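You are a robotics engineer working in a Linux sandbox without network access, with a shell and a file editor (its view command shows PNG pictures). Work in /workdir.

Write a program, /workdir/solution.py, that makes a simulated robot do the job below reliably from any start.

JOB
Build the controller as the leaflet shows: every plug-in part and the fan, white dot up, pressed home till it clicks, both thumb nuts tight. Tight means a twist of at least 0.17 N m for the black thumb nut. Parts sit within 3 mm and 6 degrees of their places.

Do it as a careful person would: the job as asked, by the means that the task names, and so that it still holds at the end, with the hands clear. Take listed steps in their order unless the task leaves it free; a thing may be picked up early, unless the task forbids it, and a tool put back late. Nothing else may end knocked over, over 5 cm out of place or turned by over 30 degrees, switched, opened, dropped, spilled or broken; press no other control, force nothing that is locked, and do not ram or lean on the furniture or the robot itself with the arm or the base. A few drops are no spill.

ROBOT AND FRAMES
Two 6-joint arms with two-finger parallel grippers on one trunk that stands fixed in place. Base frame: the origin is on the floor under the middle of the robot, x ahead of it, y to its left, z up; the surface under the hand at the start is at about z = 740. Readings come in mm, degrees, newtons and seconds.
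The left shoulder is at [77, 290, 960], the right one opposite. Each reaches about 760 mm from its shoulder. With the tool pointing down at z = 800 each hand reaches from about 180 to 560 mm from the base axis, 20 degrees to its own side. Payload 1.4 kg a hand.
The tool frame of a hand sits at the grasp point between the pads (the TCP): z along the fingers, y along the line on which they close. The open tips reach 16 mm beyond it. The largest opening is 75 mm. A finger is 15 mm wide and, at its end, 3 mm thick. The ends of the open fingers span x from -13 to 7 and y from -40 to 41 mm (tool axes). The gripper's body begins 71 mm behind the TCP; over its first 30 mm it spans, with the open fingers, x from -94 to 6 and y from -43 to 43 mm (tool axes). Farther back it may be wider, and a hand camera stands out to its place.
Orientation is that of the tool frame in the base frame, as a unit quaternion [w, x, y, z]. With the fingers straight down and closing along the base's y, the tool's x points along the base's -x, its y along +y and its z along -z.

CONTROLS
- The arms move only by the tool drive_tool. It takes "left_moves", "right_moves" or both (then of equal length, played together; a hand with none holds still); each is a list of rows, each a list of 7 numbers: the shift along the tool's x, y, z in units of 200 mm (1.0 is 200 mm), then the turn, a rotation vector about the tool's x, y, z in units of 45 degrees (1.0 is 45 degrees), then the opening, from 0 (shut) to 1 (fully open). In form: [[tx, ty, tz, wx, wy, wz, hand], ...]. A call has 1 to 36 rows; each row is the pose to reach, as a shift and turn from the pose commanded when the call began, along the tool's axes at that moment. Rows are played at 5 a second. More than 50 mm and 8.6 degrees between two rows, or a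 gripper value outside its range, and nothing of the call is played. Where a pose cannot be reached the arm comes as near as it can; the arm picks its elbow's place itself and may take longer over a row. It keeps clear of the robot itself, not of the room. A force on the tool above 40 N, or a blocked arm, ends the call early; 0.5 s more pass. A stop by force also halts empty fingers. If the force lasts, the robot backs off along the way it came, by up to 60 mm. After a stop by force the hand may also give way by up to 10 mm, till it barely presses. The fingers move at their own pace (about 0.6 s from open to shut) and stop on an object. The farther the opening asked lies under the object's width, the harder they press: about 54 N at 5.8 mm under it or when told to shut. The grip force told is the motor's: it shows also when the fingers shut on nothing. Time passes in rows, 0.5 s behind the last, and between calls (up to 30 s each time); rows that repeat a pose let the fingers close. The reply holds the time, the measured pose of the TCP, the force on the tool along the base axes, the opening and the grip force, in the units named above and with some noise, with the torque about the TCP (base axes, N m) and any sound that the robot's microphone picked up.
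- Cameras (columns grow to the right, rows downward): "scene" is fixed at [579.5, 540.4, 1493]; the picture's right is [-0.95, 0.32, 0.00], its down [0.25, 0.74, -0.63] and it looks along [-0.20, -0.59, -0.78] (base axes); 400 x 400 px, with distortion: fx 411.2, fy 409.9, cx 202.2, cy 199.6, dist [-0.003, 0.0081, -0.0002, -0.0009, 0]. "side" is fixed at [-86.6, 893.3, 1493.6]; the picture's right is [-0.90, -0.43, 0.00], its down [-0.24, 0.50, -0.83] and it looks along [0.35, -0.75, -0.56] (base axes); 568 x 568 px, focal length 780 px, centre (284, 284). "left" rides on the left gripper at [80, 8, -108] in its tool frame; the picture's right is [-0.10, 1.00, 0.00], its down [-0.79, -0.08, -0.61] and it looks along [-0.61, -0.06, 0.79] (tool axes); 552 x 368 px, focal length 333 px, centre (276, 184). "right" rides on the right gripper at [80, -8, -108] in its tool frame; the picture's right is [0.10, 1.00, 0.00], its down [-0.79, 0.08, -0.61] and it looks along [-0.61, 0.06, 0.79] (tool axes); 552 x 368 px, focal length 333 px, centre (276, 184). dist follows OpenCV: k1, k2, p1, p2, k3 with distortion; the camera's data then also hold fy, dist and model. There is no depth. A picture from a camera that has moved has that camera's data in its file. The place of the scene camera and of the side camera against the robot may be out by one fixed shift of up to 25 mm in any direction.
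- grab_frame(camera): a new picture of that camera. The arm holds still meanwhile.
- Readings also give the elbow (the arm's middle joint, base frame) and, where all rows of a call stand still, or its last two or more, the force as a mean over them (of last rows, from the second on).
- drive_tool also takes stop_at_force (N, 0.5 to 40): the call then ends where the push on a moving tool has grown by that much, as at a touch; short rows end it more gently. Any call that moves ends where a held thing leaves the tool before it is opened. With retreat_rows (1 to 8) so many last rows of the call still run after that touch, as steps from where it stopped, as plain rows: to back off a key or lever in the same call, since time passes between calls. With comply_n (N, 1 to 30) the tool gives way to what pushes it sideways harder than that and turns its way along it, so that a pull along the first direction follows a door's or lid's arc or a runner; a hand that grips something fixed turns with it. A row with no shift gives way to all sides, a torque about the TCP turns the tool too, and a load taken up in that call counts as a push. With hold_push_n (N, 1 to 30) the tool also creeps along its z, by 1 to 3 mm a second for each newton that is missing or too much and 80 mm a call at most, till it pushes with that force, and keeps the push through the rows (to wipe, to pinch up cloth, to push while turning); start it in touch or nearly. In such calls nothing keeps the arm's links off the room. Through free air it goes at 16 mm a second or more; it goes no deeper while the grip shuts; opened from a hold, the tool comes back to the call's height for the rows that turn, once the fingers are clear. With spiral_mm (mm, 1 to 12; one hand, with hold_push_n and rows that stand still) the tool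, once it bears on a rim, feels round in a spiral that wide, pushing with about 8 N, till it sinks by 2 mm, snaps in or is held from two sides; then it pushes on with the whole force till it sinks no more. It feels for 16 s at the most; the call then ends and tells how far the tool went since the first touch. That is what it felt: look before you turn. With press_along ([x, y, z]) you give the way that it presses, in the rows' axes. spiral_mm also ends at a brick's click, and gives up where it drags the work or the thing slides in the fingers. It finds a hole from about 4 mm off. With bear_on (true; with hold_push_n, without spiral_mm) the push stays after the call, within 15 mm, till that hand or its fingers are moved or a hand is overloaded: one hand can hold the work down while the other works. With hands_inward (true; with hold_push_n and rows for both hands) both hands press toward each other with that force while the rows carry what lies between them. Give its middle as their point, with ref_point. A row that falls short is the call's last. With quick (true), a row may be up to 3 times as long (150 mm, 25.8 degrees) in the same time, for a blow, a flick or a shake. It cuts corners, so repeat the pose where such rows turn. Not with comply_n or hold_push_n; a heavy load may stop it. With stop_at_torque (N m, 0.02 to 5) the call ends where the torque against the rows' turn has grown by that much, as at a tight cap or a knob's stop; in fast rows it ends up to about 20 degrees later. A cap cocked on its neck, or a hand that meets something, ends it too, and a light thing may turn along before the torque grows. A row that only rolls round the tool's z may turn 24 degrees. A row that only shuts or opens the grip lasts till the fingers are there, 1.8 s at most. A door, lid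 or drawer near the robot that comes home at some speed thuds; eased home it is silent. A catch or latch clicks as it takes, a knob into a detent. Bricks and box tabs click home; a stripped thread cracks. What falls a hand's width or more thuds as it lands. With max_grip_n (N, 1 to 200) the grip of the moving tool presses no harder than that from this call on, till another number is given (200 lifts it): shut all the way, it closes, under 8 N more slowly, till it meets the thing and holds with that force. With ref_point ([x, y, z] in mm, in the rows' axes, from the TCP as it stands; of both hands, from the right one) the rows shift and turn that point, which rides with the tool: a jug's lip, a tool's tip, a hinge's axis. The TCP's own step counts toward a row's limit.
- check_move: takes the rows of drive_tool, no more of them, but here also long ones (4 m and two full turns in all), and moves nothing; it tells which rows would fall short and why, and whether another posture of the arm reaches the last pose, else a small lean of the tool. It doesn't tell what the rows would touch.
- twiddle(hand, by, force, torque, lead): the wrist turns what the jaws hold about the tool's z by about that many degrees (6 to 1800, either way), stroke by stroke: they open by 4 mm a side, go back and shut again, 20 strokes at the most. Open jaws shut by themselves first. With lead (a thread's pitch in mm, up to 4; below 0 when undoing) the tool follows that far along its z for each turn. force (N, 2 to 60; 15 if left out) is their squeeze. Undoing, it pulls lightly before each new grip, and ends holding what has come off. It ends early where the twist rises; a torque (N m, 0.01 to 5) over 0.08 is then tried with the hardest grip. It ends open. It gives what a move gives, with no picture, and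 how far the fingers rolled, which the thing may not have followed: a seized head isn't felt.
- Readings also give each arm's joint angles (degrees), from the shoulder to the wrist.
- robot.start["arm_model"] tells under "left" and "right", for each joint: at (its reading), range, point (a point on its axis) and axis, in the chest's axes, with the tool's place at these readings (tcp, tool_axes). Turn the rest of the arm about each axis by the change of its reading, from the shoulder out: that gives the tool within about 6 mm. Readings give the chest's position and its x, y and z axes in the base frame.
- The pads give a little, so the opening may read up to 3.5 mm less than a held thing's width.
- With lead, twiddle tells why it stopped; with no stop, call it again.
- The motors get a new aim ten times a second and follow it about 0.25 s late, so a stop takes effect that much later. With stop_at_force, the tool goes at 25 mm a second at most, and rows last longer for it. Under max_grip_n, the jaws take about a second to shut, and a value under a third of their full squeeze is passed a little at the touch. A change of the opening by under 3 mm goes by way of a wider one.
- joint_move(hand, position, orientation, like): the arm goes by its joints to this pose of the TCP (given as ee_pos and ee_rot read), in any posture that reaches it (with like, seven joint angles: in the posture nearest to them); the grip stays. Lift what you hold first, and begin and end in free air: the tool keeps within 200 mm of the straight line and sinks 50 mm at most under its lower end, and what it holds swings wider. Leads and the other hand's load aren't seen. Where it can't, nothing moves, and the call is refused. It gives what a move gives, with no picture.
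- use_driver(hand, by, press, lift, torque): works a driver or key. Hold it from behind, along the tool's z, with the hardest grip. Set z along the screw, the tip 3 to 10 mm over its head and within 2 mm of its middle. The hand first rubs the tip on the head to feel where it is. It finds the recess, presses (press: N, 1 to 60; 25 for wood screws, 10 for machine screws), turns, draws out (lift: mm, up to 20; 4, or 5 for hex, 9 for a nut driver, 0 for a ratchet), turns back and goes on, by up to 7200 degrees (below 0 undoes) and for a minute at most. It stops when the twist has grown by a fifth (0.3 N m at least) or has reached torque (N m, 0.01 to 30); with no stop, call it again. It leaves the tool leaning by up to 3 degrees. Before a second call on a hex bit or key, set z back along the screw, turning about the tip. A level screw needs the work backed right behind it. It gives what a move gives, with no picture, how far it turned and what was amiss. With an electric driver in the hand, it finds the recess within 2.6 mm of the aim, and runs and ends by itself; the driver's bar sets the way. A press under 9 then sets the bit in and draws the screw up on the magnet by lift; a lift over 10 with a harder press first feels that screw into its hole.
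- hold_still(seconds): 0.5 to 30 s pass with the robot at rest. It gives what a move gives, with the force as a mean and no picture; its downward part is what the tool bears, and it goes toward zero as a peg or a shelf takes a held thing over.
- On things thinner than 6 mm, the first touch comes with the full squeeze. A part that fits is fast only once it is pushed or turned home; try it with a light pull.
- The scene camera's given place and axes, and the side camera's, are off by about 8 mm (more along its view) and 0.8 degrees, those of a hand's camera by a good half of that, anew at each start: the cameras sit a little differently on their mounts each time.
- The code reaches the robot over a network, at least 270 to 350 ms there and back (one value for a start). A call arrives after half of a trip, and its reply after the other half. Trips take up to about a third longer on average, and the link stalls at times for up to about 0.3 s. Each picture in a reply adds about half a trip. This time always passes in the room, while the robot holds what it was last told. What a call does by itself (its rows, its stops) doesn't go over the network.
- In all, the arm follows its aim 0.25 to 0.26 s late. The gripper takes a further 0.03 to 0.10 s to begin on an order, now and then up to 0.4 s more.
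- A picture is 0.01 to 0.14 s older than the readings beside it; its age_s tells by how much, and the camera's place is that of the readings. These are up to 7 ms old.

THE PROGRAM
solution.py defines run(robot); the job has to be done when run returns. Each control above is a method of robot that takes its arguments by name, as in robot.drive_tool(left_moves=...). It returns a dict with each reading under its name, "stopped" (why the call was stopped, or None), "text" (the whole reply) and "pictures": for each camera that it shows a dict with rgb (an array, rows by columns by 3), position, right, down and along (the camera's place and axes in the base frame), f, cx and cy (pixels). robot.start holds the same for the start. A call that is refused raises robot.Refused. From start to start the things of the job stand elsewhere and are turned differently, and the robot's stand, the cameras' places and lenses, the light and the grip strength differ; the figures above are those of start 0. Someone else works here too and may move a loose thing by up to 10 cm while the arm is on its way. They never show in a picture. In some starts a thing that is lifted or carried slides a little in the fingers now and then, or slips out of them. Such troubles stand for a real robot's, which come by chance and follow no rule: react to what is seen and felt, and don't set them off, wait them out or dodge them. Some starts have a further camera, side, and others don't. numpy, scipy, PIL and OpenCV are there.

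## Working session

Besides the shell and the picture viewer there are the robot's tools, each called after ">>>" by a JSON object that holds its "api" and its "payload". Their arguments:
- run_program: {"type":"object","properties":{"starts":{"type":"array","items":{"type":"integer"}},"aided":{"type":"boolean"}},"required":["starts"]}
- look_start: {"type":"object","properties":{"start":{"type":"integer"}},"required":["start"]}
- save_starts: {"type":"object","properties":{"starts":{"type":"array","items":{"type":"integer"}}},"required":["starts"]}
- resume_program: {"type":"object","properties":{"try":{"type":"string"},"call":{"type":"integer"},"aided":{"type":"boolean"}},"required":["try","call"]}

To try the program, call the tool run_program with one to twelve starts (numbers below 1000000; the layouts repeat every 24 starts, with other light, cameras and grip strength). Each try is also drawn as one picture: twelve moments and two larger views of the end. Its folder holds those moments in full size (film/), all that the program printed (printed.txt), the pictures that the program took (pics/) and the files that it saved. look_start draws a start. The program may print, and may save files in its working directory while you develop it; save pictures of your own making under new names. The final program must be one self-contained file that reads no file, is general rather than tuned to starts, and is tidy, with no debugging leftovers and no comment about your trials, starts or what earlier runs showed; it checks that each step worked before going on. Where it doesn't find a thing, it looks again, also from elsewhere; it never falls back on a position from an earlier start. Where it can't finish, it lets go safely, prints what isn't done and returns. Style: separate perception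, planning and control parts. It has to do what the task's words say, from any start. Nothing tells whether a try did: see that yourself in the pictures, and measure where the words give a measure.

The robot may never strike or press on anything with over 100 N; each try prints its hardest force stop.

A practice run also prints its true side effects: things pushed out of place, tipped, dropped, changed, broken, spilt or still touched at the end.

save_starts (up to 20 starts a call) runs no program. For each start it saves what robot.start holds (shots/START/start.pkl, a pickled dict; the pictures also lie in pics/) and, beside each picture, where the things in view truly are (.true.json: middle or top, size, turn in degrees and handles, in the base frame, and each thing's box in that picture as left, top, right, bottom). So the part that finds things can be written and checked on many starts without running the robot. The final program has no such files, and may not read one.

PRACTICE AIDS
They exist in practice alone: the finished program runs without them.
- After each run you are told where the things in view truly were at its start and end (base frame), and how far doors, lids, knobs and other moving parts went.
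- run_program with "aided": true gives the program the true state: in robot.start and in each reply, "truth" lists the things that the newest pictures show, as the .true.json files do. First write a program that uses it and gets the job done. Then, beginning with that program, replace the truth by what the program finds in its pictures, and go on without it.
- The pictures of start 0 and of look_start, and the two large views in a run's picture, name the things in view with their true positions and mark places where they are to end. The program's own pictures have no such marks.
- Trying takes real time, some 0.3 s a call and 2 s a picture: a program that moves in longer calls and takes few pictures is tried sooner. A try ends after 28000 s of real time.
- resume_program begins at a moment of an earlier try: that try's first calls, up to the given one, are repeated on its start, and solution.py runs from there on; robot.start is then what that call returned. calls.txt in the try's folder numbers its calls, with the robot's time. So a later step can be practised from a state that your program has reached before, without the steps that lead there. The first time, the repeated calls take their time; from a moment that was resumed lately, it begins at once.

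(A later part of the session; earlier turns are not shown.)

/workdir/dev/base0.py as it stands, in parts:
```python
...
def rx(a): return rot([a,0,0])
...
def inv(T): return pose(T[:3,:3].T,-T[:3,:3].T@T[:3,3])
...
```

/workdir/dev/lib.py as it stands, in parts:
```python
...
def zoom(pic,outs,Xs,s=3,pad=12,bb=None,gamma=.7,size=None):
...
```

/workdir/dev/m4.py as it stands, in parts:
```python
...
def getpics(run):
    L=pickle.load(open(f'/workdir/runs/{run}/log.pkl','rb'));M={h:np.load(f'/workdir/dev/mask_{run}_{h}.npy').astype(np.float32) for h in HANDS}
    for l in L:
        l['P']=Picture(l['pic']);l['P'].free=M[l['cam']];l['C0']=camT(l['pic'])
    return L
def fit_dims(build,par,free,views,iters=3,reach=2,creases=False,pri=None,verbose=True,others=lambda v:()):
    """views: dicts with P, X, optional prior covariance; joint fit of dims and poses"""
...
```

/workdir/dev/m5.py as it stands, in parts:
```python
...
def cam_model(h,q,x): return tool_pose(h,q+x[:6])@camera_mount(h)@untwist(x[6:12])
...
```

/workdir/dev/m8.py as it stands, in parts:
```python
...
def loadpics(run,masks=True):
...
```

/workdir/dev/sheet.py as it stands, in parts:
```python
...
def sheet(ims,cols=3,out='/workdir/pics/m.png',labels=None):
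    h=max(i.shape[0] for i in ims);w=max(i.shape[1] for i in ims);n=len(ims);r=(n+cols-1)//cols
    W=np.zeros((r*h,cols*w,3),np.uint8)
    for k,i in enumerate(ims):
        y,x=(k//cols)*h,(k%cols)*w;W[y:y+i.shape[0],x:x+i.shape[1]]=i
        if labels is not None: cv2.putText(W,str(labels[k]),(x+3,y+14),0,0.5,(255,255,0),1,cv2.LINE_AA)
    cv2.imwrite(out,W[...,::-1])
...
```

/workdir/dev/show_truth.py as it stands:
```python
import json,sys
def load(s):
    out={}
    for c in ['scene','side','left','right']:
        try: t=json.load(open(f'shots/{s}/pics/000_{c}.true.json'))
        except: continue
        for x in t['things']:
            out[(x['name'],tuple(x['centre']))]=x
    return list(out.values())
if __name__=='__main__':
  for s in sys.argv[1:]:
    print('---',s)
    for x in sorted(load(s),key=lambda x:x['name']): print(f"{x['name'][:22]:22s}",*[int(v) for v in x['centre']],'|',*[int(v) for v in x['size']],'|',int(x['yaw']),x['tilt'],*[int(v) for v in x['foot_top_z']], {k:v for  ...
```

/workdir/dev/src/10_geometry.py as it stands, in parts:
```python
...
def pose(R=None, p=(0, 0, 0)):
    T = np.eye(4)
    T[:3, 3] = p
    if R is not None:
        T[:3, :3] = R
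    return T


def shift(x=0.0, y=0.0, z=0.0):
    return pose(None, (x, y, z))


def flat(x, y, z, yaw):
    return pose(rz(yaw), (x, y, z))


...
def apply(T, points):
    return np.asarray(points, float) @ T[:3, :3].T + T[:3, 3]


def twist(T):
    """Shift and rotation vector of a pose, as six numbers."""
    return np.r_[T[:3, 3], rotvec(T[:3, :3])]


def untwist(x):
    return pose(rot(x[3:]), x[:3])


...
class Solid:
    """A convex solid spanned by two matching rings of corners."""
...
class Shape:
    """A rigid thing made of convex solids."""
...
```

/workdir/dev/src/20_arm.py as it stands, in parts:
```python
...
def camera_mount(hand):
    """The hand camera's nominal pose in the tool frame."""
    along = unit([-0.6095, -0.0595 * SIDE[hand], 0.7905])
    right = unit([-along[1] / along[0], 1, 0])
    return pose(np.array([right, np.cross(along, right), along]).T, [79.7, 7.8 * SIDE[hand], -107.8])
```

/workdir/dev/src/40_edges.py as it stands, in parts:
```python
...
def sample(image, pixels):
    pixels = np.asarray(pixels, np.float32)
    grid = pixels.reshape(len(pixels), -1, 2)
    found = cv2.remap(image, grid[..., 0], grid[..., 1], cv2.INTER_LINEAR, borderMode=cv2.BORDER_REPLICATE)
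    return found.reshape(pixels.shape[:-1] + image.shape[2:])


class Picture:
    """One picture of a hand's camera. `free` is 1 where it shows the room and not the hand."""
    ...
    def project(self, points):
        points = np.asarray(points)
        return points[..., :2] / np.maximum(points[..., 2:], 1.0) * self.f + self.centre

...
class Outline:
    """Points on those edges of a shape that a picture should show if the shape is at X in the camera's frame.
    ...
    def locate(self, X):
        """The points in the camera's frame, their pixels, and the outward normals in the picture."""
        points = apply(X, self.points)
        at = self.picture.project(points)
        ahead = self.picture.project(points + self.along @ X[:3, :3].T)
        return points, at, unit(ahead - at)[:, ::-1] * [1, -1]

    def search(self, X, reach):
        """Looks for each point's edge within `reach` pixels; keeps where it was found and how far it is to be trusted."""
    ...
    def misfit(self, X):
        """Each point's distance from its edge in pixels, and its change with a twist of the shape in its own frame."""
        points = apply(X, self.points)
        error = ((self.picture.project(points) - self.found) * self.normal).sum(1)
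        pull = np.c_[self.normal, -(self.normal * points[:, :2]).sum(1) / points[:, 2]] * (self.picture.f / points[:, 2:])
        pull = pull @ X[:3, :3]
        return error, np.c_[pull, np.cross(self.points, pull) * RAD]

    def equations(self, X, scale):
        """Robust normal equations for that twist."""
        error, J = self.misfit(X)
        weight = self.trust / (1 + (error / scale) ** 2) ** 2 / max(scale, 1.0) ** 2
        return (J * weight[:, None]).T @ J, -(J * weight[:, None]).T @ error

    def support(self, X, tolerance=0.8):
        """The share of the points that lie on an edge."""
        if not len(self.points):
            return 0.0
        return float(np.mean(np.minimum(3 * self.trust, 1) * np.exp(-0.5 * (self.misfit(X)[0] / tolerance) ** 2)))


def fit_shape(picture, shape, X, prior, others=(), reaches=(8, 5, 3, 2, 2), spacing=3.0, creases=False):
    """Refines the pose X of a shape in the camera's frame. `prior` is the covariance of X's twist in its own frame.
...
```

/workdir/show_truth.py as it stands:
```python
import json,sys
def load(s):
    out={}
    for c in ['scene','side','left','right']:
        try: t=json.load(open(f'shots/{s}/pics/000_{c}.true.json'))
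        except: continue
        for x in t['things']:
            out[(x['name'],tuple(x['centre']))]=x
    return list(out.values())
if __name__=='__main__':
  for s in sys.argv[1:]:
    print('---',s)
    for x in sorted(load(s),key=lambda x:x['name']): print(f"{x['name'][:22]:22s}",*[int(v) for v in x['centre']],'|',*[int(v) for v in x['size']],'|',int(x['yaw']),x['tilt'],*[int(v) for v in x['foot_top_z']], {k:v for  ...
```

View /workdir/pics/m.png

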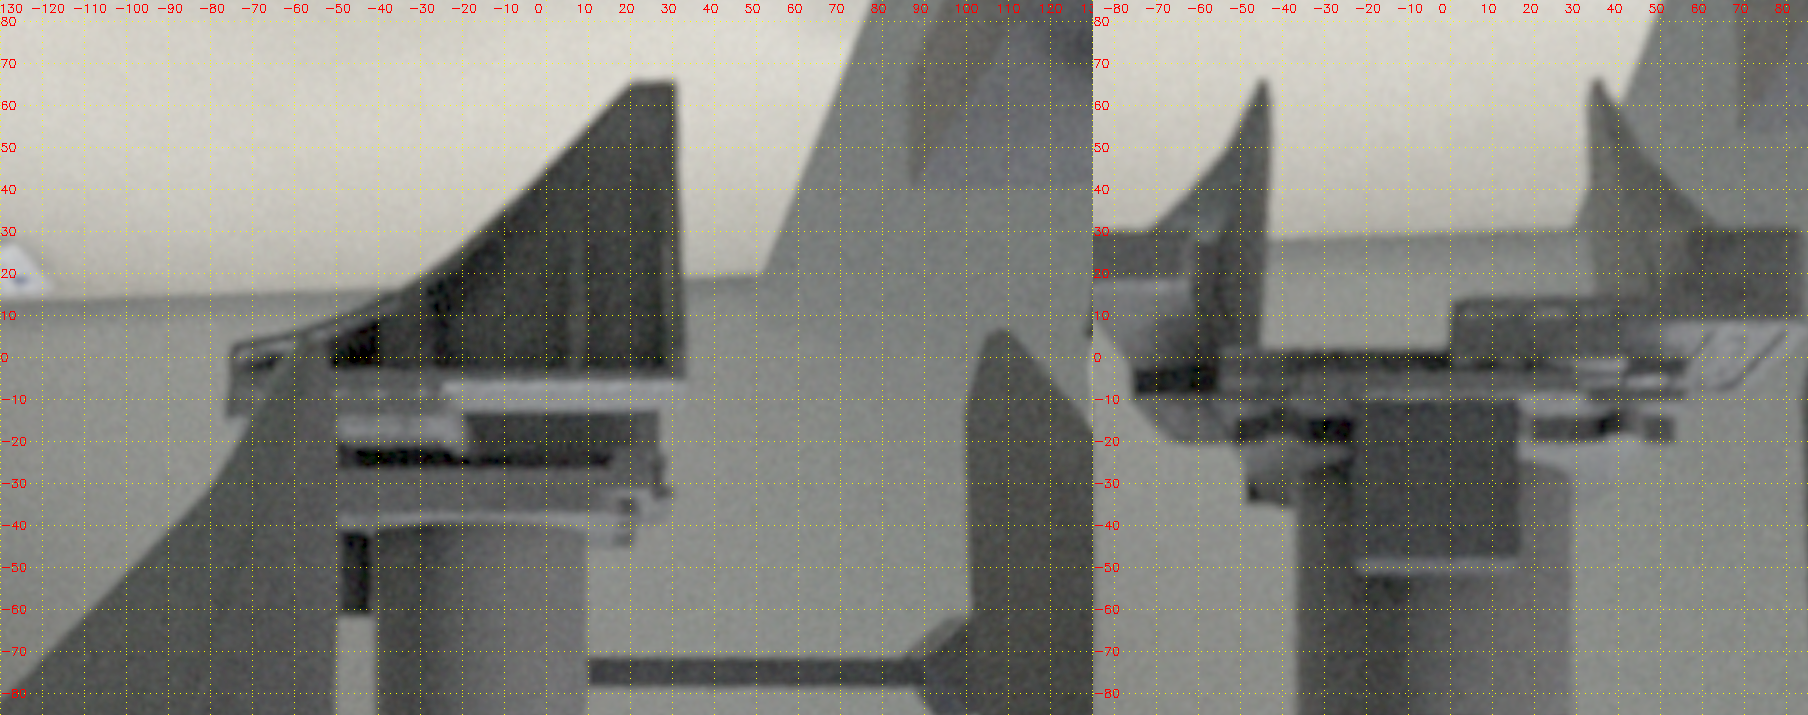

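```bash
cd /workdir; cat > dev/m11.py <<'E'
from m8 import *
ZS=[16,13,8,0,-10,-20,-35,-47]
fp=dict(xs0=6.5,xs1=7.5,yi0=0,yi1=1.5,dy=0.)
for k,(x,t) in enumerate(zip([-4.5,-8,-13,-21,-32,-43,-66,-98],[2,3.2,5,8,12,17,24,30])): fp[f'x{k}']=x;fp[f't{k}']=t
def fingers(p,w):
    s=[]
    for e in(1,-1):
        R=[]
        for k,z in enumerate(ZS):
            u=(16-z)/63;x1=p['xs0']+(p['xs1']-p['xs0'])*u;yi=w/2+p['yi0']+(p['yi1']-p['yi0'])*u;x0=p[f'x{k}'];yo=w/2+p[f't{k}']
            R.append([(x0,e*yi,z),(x1,e*yi,z),(x1,e*yo,z),(x0,e*yo,z)])
        s+=[Solid(a,b,BLACK) for a,b in zip(R,R[1:])]
    return Shape(s)
if __name__=='__main__':
    V=[]
    for s in range(24):
        st=pickle.load(open(f'shots/{s}/start.pkl','rb'))
        for h in HANDS:
            P=Picture(st['pictures'][h]);P.free[270:]=0;V.append(dict(P=P,X=inv(camera_mount(h)),X0=inv(camera_mount(h)),w=75,h=h))
    cov=np.diag([9,9,9,.1,.1,.1]);
    for it,reach in enumerate([(20,12,8,5),(8,5),(5,3),(3,3),(3,2),(2,2),(2,2)]):
        S=fingers(fp,75);free=[k for k in fp if k[0]=='t' or k in('x3','x4','x5','x6','x1','x2','x0','yi1')];D=[]
        for k in free:
            p=dict(fp);p[k]+=.01;D.append((fingers(p,75).corners-S.corners)/.01)
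        D=np.array(D);Ht=np.diag([3 if k[0]!='x' else 30 for k in free])*1.;gt=np.zeros(len(free));E=[]
        for v in V:
            X=v['X0'] if it<3 else v['X']
            for r in (reach if it>=3 or it==0 else (20,12)+reach):
                o=Outline(v['P'],S,X,spacing=2);o.search(X,r)
                for sc in(r,r/2,r/3):
                    H,g=o.equations(X,sc);K=np.linalg.inv(cov)*3;X=X@untwist(np.linalg.solve(H+K,g-K@twist(inv(v['X0'])@X)))
            v['X']=X;v['o']=o
            e,J=o.misfit(X);a,b=S.edges[o.edge,0],S.edges[o.edge,1]
            dP=D[:,a]*(1-o.share)[None,:,None]+D[:,b]*o.share[None,:,None]
            Jp=(dP*J[None,:,:3]).sum(2).T;w=o.trust/(1+(e/(reach[-1]/2))**2)**2
            A=(J*w[:,None]).T@J+K;B=(J*w[:,None]).T@Jp;Ai=np.linalg.inv(A)
            Ht+=(Jp*w[:,None]).T@Jp-B.T@Ai@B;gt+=-(Jp*w[:,None]).T@e+B.T@Ai@((J*w[:,None]).T@e+K@twist(inv(v['X0'])@X));E.append(e[o.trust>.3])
        for k,x in zip(free,np.linalg.solve(Ht,gt)): fp[k]+=x
        T=np.array([twist(inv(v['X0'])@v['X']) for v in V])
        print(np.median(np.abs(np.concatenate(E))).round(2),np.median(T[::2],0),np.median(T[1::2],0),T.std(0))
    print({k:round(float(x),2) for k,x in fp.items()},np.array([v['o'].support(v['X']) for v in V]))
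    pickle.dump(fp,open('dev/fingers.pkl','wb'))
    sheet([zoom(v['P'],[v['o']],[v['X']],size=(820,400),gamma=.55) for v in V[6:8]],2)
E
rm pics/m.png; python3 dev/m11.py
```

```text
1.3 [-2.17  0.31 -3.05 -0.03  0.04  0.01] [-3.71 -0.78 -1.4   0.07  0.13 -0.03] [2.37 2.52 3.74 0.11 0.12 0.08]
0.58 [-2.48  0.67 -3.03 -0.01  0.11 -0.01] [-4.16 -0.84 -0.75  0.06  0.15 -0.04] [2.47 2.62 4.56 0.15 0.1  0.09]
0.31 [-2.39  0.63 -2.76 -0.02  0.05  0.03] [-4.52 -0.71 -0.58  0.06  0.08 -0.05] [2.48 2.57 4.74 0.18 0.06 0.11]
0.28 [-2.23  0.61 -2.73 -0.02  0.04  0.02] [-4.48 -0.71 -0.83  0.06  0.07 -0.06] [2.5  2.57 4.84 0.17 0.05 0.11]
0.23 [-2.12  0.44 -2.7  -0.01  0.03  0.02] [-4.44 -0.69 -0.95  0.07  0.05 -0.06] [2.51 2.57 4.9  0.18 0.03 0.12]
0.22 [-2.01  0.32 -2.75 -0.    0.04  0.01] [-4.25 -0.67 -1.01  0.06  0.05 -0.05] [2.52 2.57 4.92 0.17 0.03 0.11]
0.21 [-1.87  0.31 -2.68 -0.02  0.04  0.01] [-4.11 -0.65 -0.95  0.06  0.05 -0.04] [2.52 2.57 4.88 0.17 0.04 0.11]
{'xs0': 6.5, 'xs1': 7.5, 'yi0': 0.0, 'yi1': 4.35, 'dy': 0.0, 'x0': -4.3, 't0': 3.24, 'x1': -8.2, 't1': 2.96, 'x2': -14.46, 't2': 7.66, 'x3': -22.52, 't3': 8.86, 'x4': -31.81, 't4': 12.49, 'x5': -42.46, 't5': 16.61, 'x6': -66.0, 't6': 22.54, 'x7': -98.0, 't7': 29.24} [0.7  0.7  0.44 0.39 0.71 0.65 0.72 0.41 0.68 0.67 0.4  0.33 0.69 0.7  0.68 0.72 0.68 0.66 0.25 0.5  0.34 0.61 0.72 0.27 0.33 0.35 0.51 0.76 0.35 0.62 0.72
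 0.65 0.7  0.42 0.77 0.47 0.45 0.36 0.24 0.22 0.47 0.72 0.7  0.69 0.27 0.73 0.46 0.46]
```

View /workdir/pics/m.png

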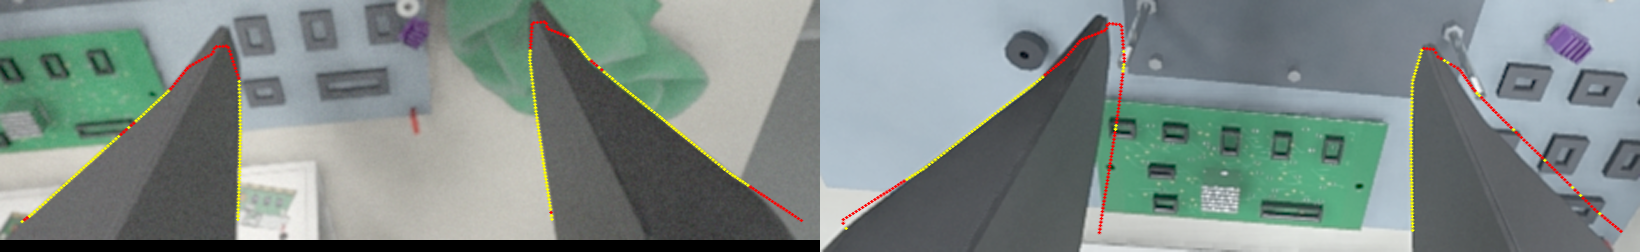

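```bash
cd /workdir; cat > dev/m12.py <<'E'
from m11 import *
def comp(run,h):
    L=[l for l in loadpics(run) if l['cam']==h];A=np.array([l['pic']['rgb'] for l in L])
    p=dict(L[0]['pic']);p['rgb']=np.percentile(A,75,axis=0);P=Picture(p);P.free[235:]=0;return P
def gfit(V,S,free,reaches,pw=1.):
    global fp
    for r in reaches:
        Ht=np.eye(len(free))*pw;gt=np.zeros(len(free));E=[]
        for v in V:
            S=fingers(fp,v['w']);D=[]
            for k in free:
                p=dict(fp);p[k]+=.01;D.append((fingers(p,v['w']).corners-S.corners)/.01)
            D=np.array(D);K=np.diag([.03]*3+[30]*3);X=v['X']
            o=Outline(v['P'],S,X,spacing=1.,margin=.5);o.search(X,r)
            o.trust=o.trust*np.where(o.points[:,2]>8,1,.3)
            for sc in(r,r/2,r/2):
                H,g=o.equations(X,sc);X=X@untwist(np.linalg.solve(H+K,g-K@twist(inv(v['X0'])@X)))
            v['X']=X;v['o']=o
            e,J=o.misfit(X);a,b=S.edges[o.edge,0],S.edges[o.edge,1]
            dP=D[:,a]*(1-o.share)[None,:,None]+D[:,b]*o.share[None,:,None]
            Jp=(dP*J[None,:,:3]).sum(2).T;w=o.trust/(1+(e/(r/2))**2)**2
            A=(J*w[:,None]).T@J+K;B=(J*w[:,None]).T@Jp;Ai=np.linalg.inv(A)
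            Ht+=(Jp*w[:,None]).T@Jp-B.T@Ai@B;gt+=-(Jp*w[:,None]).T@e+B.T@Ai@((J*w[:,None]).T@e+K@twist(inv(v['X0'])@X));E.append(e[o.trust>.1])
        for k,x in zip(free,np.linalg.solve(Ht,gt)): fp[k]+=x
    print(np.median(np.abs(np.concatenate(E))).round(2),{k:round(float(x),2) for k,x in fp.items()})
def tips(P):
    g=P.smooth.mean(2);m=(g<(np.median(g[215:230,60:110])+np.median(g[60:110]))/2)
    n,lab=cv2.connectedComponents(m.astype(np.uint8)[100:235]);out=[]
    for c in(lab[130,130],lab[130,420]):
        y,x=np.nonzero(lab==c);k=y<=y.min()+2;out.append([x[k].mean(),y.min()+100])
    return np.array(out)
if __name__=='__main__':
    V=[]
    for run,h in(('005_start0','right'),('006_start3','left'),('006_start3','right'),('006_start13','left'),('006_start13','right'),('007_start18','left')):
        P=comp(run,h);t=tips(P);X0=inv(camera_mount(h));tp=np.array([[6.5,-38.5,16],[6.5,38.5,16]])
        x=least_squares(lambda x:np.r_[(P.project(apply(X0@shift(*x),tp))-t).ravel(),x/10],np.zeros(3)).x;print(run,h,t.ravel(),x)
        V.append(dict(P=P,X=X0@shift(*x),X0=X0,w=75,h=h))
    fp.update(t0=2,t1=3.5,t2=5.5,t3=8,t4=11.5,t5=15,t6=21,t7=28)
    gfit(V,None,[k for k in fp if k[0]=='t']+['yi1'],(8,6,4,3,2),.3)
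    gfit(V,None,[k for k in fp if k[0]=='t']+['yi1','yi0','x0','x1','x2','x3','x4','x5'],(3,2,2,2),1)
    for v in V: print(twist(inv(v['X0'])@v['X']),v['o'].support(v['X']))
    pickle.dump(fp,open('dev/fingers.pkl','wb'))
    sheet([zoom(V[0]['P'],[V[0]['o']],[V[0]['X']],bb=b,s=5,gamma=.55) for b in ([90,125,220,235],[335,125,465,235])],2)
E
rm pics/m.png; python3 dev/m12.py
```

```text
005_start0 right [179.58 134.   364.9  149.  ] [ 2.73 -1.63 -4.18]
006_start3 left [255.36 100.   255.36 100.  ] [-113.49  -38.36  307.65]
006_start3 right [255.64 100.   286.23 100.  ] [-91.81   3.21 251.48]
006_start13 left [231.18 100.   231.18 100.  ] [-109.16  -70.66  305.04]
006_start13 right [284.5 100.  284.5 100. ] [-115.29   23.32  308.41]
007_start18 left [267. 100. 267. 100.] [-115.37  -22.64  308.44]
0.21 {'xs0': 6.5, 'xs1': 7.5, 'yi0': 0.0, 'yi1': 1.17, 'dy': 0.0, 'x0': -4.5, 't0': 2.74, 'x1': -8.0, 't1': 3.33, 'x2': -13.0, 't2': 4.27, 'x3': -21.0, 't3': 5.55, 'x4': -32.0, 't4': 7.29, 'x5': -43.0, 't5': 11.26, 'x6': -66.0, 't6': 17.31, 'x7': -98.0, 't7': 24.85}
0.11 {'xs0': 6.5, 'xs1': 7.5, 'yi0': 0.12, 'yi1': 1.68, 'dy': 0.0, 'x0': -3.92, 't0': 2.84, 'x1': -7.6, 't1': 3.47, 'x2': -12.69, 't2': 4.29, 'x3': -20.14, 't3': 5.64, 'x4': -29.69, 't4': 7.2, 'x5': -43.0, 't5': 11.04, 'x6': -66.0, 't6': 17.17, 'x7': -98.0, 't7': 22.56}
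[ 1.51 -1.35 -2.22  0.1  -0.05 -0.12] 0.8801742274531468
[ 0.35 -2.38  3.67 -0.11 -0.02  0.14] 0.3278236737696667
[-1.9  -4.08 -6.67 -0.23 -0.02  0.17] 0.8995417164867855
[ 1.17 -2.31 -1.21 -0.12  0.08  0.12] 0.3341616354482881
[-2.89 -1.36 -1.77  0.03  0.04  0.02] 0.9059508828478888
[-0.67 -2.24 -5.73 -0.03  0.05  0.15] 0.9058241288743574
```

View /workdir/pics/m.png

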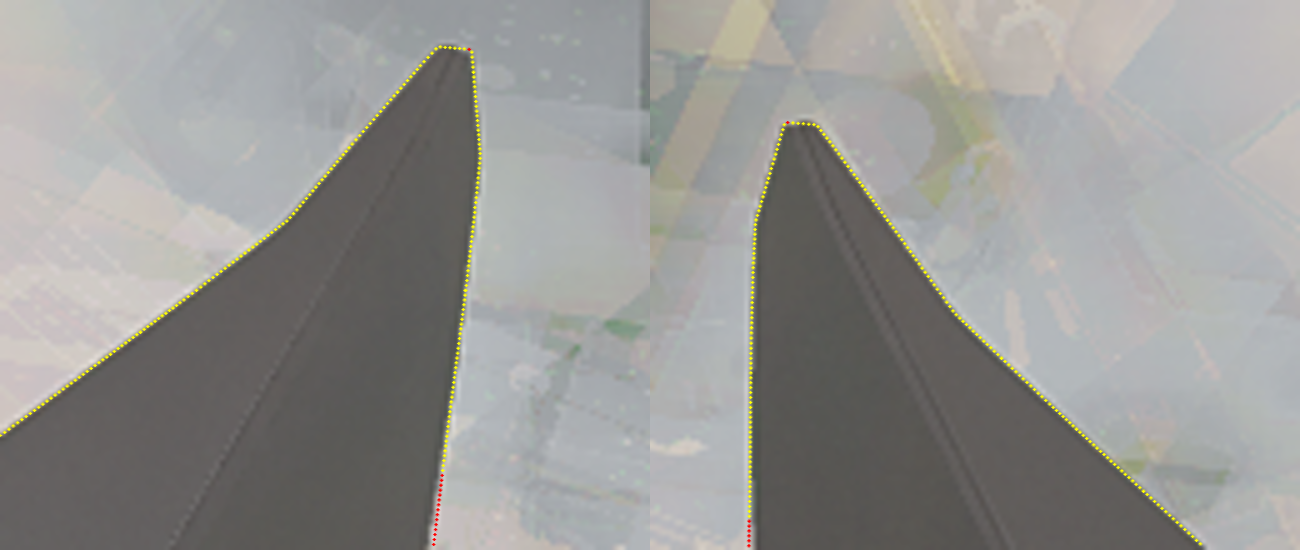

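```bash
cd /workdir; cat > dev/m13.py <<'E'
from m8 import *
import m11,m12
fp=dict(xa=6.5,xb=7.2,za=16,zb=-10,ia=0.1,ib=.7,ic=1.7,ta=2.8,tb=7.2,tc=22,ba=-4,bb=-30,bc=-74)
def fingers(p,w):
    s=[]
    for e in(1,-1):
        R=[[(x0,e*(w/2+yi),z),(x1,e*(w/2+yi),z),(x1,e*(w/2+yo),z),(x0,e*(w/2+yo),z)] for x0,x1,yi,yo,z in((p['ba'],p['xa'],p['ia'],p['ta'],p['za']),(p['bb'],p['xb'],p['ib'],p['tb'],p['zb']),(p['bc'],p['xb']+1,p['ic'],p['tc'],-47))]
        s+=[Solid(a,b,BLACK) for a,b in zip(R,R[1:])]
    return Shape(s)
def coarse(P,S,X0):
    o=Outline(P,S,X0,spacing=4,margin=.5);pts,at,n=o.locate(X0)
    g=np.array(list(itertools.product(np.arange(-12,12.1,1),np.arange(-10,10.1,.7),np.arange(-12,12.1,1))))
    grey=np.log(cv2.GaussianBlur(P.rgb.mean(2),(0,0),1)+20);w=np.where(o.points[:,2]>5,2,1)
    u=P.project(pts[None]+(g@X0[:3,:3].T)[:,None])
    sc=(np.clip(sample(grey,u+2*n)-sample(grey,u-2*n),-.1,.35)*w).sum(1)
    return X0@shift(*g[sc.argmax()])
if __name__=='__main__':
    L=pickle.load(open('runs/008_start3/log.pkl','rb'));X0=inv(camera_mount('left'))
    own=[l for l in L if l['tag']=='own'];print([l['w']['left'] for l in own])
    for l in own: l['P']=Picture(l['pic']);l['P'].free[235:]=0
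    X=coarse(own[-1]['P'],fingers(fp,75),X0)
    free=[k for k in fp if k not in('xa','za','xb','bc')]
    for r in(4,3,2,2,2,2):
        Hs=np.diag([.03]*3+[30]*3+[1]*len(free));gs=np.zeros(len(Hs));gs[:6]=-Hs[:6,:6]@twist(inv(X0)@X)
        for l in own:
            w_=l['w']['left'];S=fingers(fp,w_);D=[]
            for k in free:
                p=dict(fp);p[k]+=.01;D.append((fingers(p,w_).corners-S.corners)/.01)
            D=np.array(D);o=Outline(l['P'],S,X,spacing=1.,margin=.5);o.search(X,r);e,J=o.misfit(X);a,b=S.edges[o.edge,0],S.edges[o.edge,1]
            dP=D[:,a]*(1-o.share)[None,:,None]+D[:,b]*o.share[None,:,None];J=np.c_[J,(dP*J[None,:,:3]).sum(2).T];w=o.trust/(1+(e/(r/2))**2)**2
            Hs+=(J*w[:,None]).T@J;gs-=(J*w[:,None]).T@e;l['s']=o.support(X)
        d=np.linalg.solve(Hs,gs);X=X@untwist(d[:6])
        for k,x in zip(free,d[6:]): fp[k]+=x
    print(twist(inv(X0)@X),{k:round(float(x),2) for k,x in fp.items()},[round(l['s'],2) for l in own])
    S=fingers(fp,75);T=[];SS=[]
    for s in range(24):
        st=pickle.load(open(f'shots/{s}/start.pkl','rb'))
        for h in HANDS:
            P=Picture(st['pictures'][h]);P.free[235:]=0;X0=inv(camera_mount(h))
            X,H,o=fit_shape(P,S,coarse(P,S,X0),np.diag([9,9,9,.03,.03,.03]),reaches=(3,2,2),spacing=1.5);T.append(twist(inv(X0)@X));SS.append(o.support(X))
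    T=np.array(T);print(np.array(SS));print(T[::2].mean(0),T[1::2].mean(0),T.std(0));print(T[6:8],T[26:28],T[36])
    pickle.dump(fp,open('dev/fingers.pkl','wb'))
E
python3 dev/m13.py
```

```text
[56.1, 38.1, 19.0, 0.0, 74.8]
[ 1.6  -3.77 -4.14  0.12  0.22  0.34] {'xa': 6.5, 'xb': 7.2, 'za': 16.0, 'zb': -11.22, 'ia': 0.17, 'ib': 0.48, 'ic': 1.7, 'ta': 2.8, 'tb': 7.39, 'tc': 21.75, 'ba': -4.48, 'bb': -28.12, 'bc': -74.0} [0.91, 0.85, 0.93, 0.04, 0.92]
[0.9  0.92 0.85 0.89 0.96 0.86 0.93 0.95 0.91 0.89 0.8  0.82 0.92 0.93 0.95 0.92 0.91 0.88 0.89 0.87 0.93 0.73 0.95 0.96 0.95 0.94 0.79 0.96 0.9  0.78 0.89
 0.86 0.9  0.93 0.94 0.92 0.88 0.93 0.93 0.9  0.9  0.93 0.93 0.9  0.97 0.94 0.97 0.92]
[-1.98  0.38 -1.05 -0.02  0.27 -0.01] [-1.89 -0.69  0.02  0.    0.31  0.04] [3.62 2.81 4.99 0.17 0.11 0.11]
[[ 1.73 -3.93 -4.35 -0.07  0.24  0.02]
 [-2.22 -4.09 -6.06 -0.15  0.2   0.1 ]] [[ 3.64 -3.5  -5.46 -0.47  0.39  0.27]
 [-3.22 -1.36 -1.17  0.06  0.28  0.02]] [-1.03 -2.31 -5.01 -0.1   0.28  0.05]
```

```bash
cd /workdir; cat > dev/m14.py <<'E'
from m8 import *
def plug(l,w,h): return box(0,0,l,w,0,h,BLACK)
def block(p,c): return Shape([plug(p['pl'],p['pw'],p['ph']),box(0,0,p['l'],p['w'],p['ph'],p['h'],c)])
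def driver(p): return Shape([plug(p['pl'],p['pw'],p['ph']),box(0,0,p['l'],p['w'],p['ph'],p['ph']+p['t'],PURPLE)]+[box(0,k*p['s'],p['fl'],p['ft'],p['ph']+p['t'],p['h'],PURPLE) for k in range(-2,3)])
def proc(p): return Shape([plug(p['pl'],p['pw'],p['ph']),box(0,0,p['l'],p['w'],p['ph'],p['ph']+p['t'],BLUE),box(p['sx'],0,p['sl'],p['sw'],p['ph']+p['t'],p['h'],METAL),box(p['ux'],0,p['ul'],p['uw'],p['ph']+p['t'],p['uh'],METAL)])
def spacer(p): return Shape([rod(0,0,p['d'],0,p['h'],WHITE,20),rod(0,0,p['i'],p['h'],p['h']+.02,HOLE,12)])
def nut(p): return Shape([rod(0,0,p['d'],0,p['h'],BLACK,24)])
def fan(p): return Shape([box(0,0,p['l'],p['l'],0,p['h'],BLACK),rod(0,0,p['d'],p['h'],p['h']+.02,WHITE,16)])
def multi2(vs,S,O,cov,creases=True):
    best=None
    for dx,dy in itertools.product((-2,0,2),repeat=2):
        T=shift(dx,dy)@O;K=np.linalg.inv(cov)
        for r in(6,4,2,2):
            os=[Outline(v['P'],S,inv(v['C'])@T,spacing=1.5,creases=creases) for v in vs]
            for o,v in zip(os,vs): o.search(inv(v['C'])@T,r)
            for sc in(r,r/2):
                Hg=[o.equations(inv(v['C'])@T,sc) for o,v in zip(os,vs)]
                T=T@untwist(np.linalg.solve(sum(h for h,g in Hg)+K,sum(g for h,g in Hg)-K@twist(inv(O)@T)))
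        sc=np.mean([o.support(inv(v['C'])@T,1.2) for o,v in zip(os,vs)])
        if best is None or sc>best[0]: best=(sc,T)
    return best[1]
if __name__=='__main__':
    L=loadpics('007_start18');x=pickle.load(open('dev/cal18.pkl','rb'))
    for l in L:
        if l['cam']=='left': l['C']=cam_model('left',l['q']['left'],x)
    L6=getpics('006_start3');L13=getpics('006_start13');cal=pickle.load(open('dev/cal0.pkl','rb'))
    for LL,r in((L6,'006_start3'),(L13,'006_start13')):
        for l in LL: l['C']=cam_model(l['cam'],l['q'][l['cam']],cal[r,l['cam']])
    tg=lambda LL,t:[l for l in LL if l['tag']==t]
    jobs=[('proc',proc,dict(pl=42,pw=8,ph=6.5,l=52,w=22,t=1.6,sx=6,sl=30,sw=16,h=17.4,ux=-19,ul=11,uw=11,uh=16),['l','w','sx','sl','sw','h','ux','ul','uw','uh'],[(L[11:14],flat(628,199,740,-95))]),
     ('driver',driver,dict(pl=8,pw=16,ph=6.5,l=16,w=22,t=1.6,s=4,fl=13,ft=1.6,h=19.6),['pl','pw','ph','l','w','s','fl','ft','h'],[(L[14:17],flat(355,70,749,-144)),(L[17:20],flat(598,51,759.6,5)@pose(rx(180)))]),
     ('relay',lambda p:block(p,YELLOW),dict(pl=13,pw=9,ph=6.5,l=19,w=16,h=22),['l','w','h'],[(L[20:23],flat(556,175,749,5))]),
     ('term',lambda p:block(p,ORANGE),dict(pl=12,pw=8,ph=6.5,l=16,w=13,h=21.6),['pl','pw','ph','l','w','h'],[(L[23:26],flat(501,194,755.5,94)@pose(rx(90))@shift(0,0,-10.8)),(L[23:26],flat(501,194,755.5,94)@pose(rx(-90))@shift(0,0,-10.8))]),
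     ('spacer',spacer,dict(d=14,h=44,i=7),['d','i'],[(L[26:29],flat(307,201,749,0))]),
     ('nut',nut,dict(d=24.5,h=14),['d','h'],[(tg(L6,'nut'),flat(411,-193,749,0)),(tg(L13,'nut'),flat(461,-363,749,0))]),
     ('fan',fan,dict(l=40,h=20,d=15),['h','d'],[(tg(L6,'fan'),flat(244,-126,740,107)),(tg(L13,'fan'),flat(240,-213,740,-148))])]
    ims=[]
    for name,build,par,free,sets in jobs:
        V=[]
        for vs,O in sets:
            if name=='driver' and O[2,2]>0 and np.hypot(*(vs[0]['P'].project(apply(inv(vs[0]['C']),O[:3,3]))-[276,115]))>60: O=flat(317,151,749,136)
            T=multi2(vs,build(par),O,np.diag([9,9,9,1,1,4.]),name!='driver')
            W=[dict(P=v['P'],X=inv(v['C'])@T,cov=np.diag([.3,.3,.3,.1,.1,.5])) for v in vs]
            s=[]
            for v in W: o=Outline(v['P'],build(par),v['X']);o.search(v['X'],3);s.append(o.support(v['X'],1.2))
            print(name,twist(inv(O)@T),np.round(s,2))
            if np.mean(s)>.4: V+=W
        if V: fit_dims(build,par,free,V,5,creases=name not in('driver',));ims+=[zoom(v['P'],[v['o']],[v['X']],size=(270,270),pad=6) for v in (V[0],V[-1])]
    sheet(ims,6)
E
rm pics/m.png; python3 dev/m14.py
```

```text
proc [ 3.36 -1.03  0.5   0.88  1.63  0.33] [0.55 0.67 0.68]
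med 0.317 mean 0.021 660 {'l': 51.21, 'w': 20.98, 'sx': 6.73, 'sl': 29.74, 'sw': 16.56, 'h': 17.95, 'ux': -19.63, 'ul': 11.65, 'uw': 11.86, 'uh': 17.13}
driver [ 4.44 -0.94 -1.65 -0.1  -0.63  0.54] [0.19 0.86 0.94]
driver [ 1.48  3.18  2.88 -0.27 -1.01  0.65] [0.54 0.87 0.87]
med 0.173 mean 0.005 484 {'pl': 7.75, 'pw': 15.92, 'ph': 5.9, 'l': 15.65, 'w': 21.82, 's': 4.21, 'fl': 13.72, 'ft': 1.49, 'h': 18.7}
relay [ 1.09 -0.72 -2.44  0.21 -0.68  0.04] [0.8  0.38 0.95]
med 0.139 mean 0.019 342 {'l': 18.96, 'w': 15.4, 'h': 22.1}
term [-1.83 -3.82  1.38 -0.16  0.59  0.97] [0.44 0.85 0.85]
term [-1.83  2.87 -0.52  0.02  0.78  0.99] [0.24 0.2  0.25]
med 0.11 mean -0.0 309 {'pl': 11.76, 'pw': 7.82, 'ph': 6.44, 'l': 16.11, 'w': 12.11, 'h': 21.64}
spacer [-4.54  2.61 -1.54  0.16  0.58 -0.35] [0.76 0.87 0.25]
med 0.074 mean 0.016 285 {'d': 14.07, 'i': 6.77}
nut [-3.73  0.1  -2.49  0.97 -0.51  0.04] [0.51 0.08 0.63]
nut [-1.7   1.39 -1.69 -1.14 -0.76 -0.15] [0.92 0.59 0.73]
med 0.303 mean 0.055 301 {'d': 24.51, 'h': 13.63}
fan [ 4.55  3.63 -0.22  0.9  -0.96  0.43] [0.65 0.64 0.76]
fan [ 3.16 -2.56 -1.13 -0.36  0.33  0.43] [0.78 0.68 0.71]
med 0.147 mean -0.009 1485 {'h': 19.38, 'd': 16.7}
```

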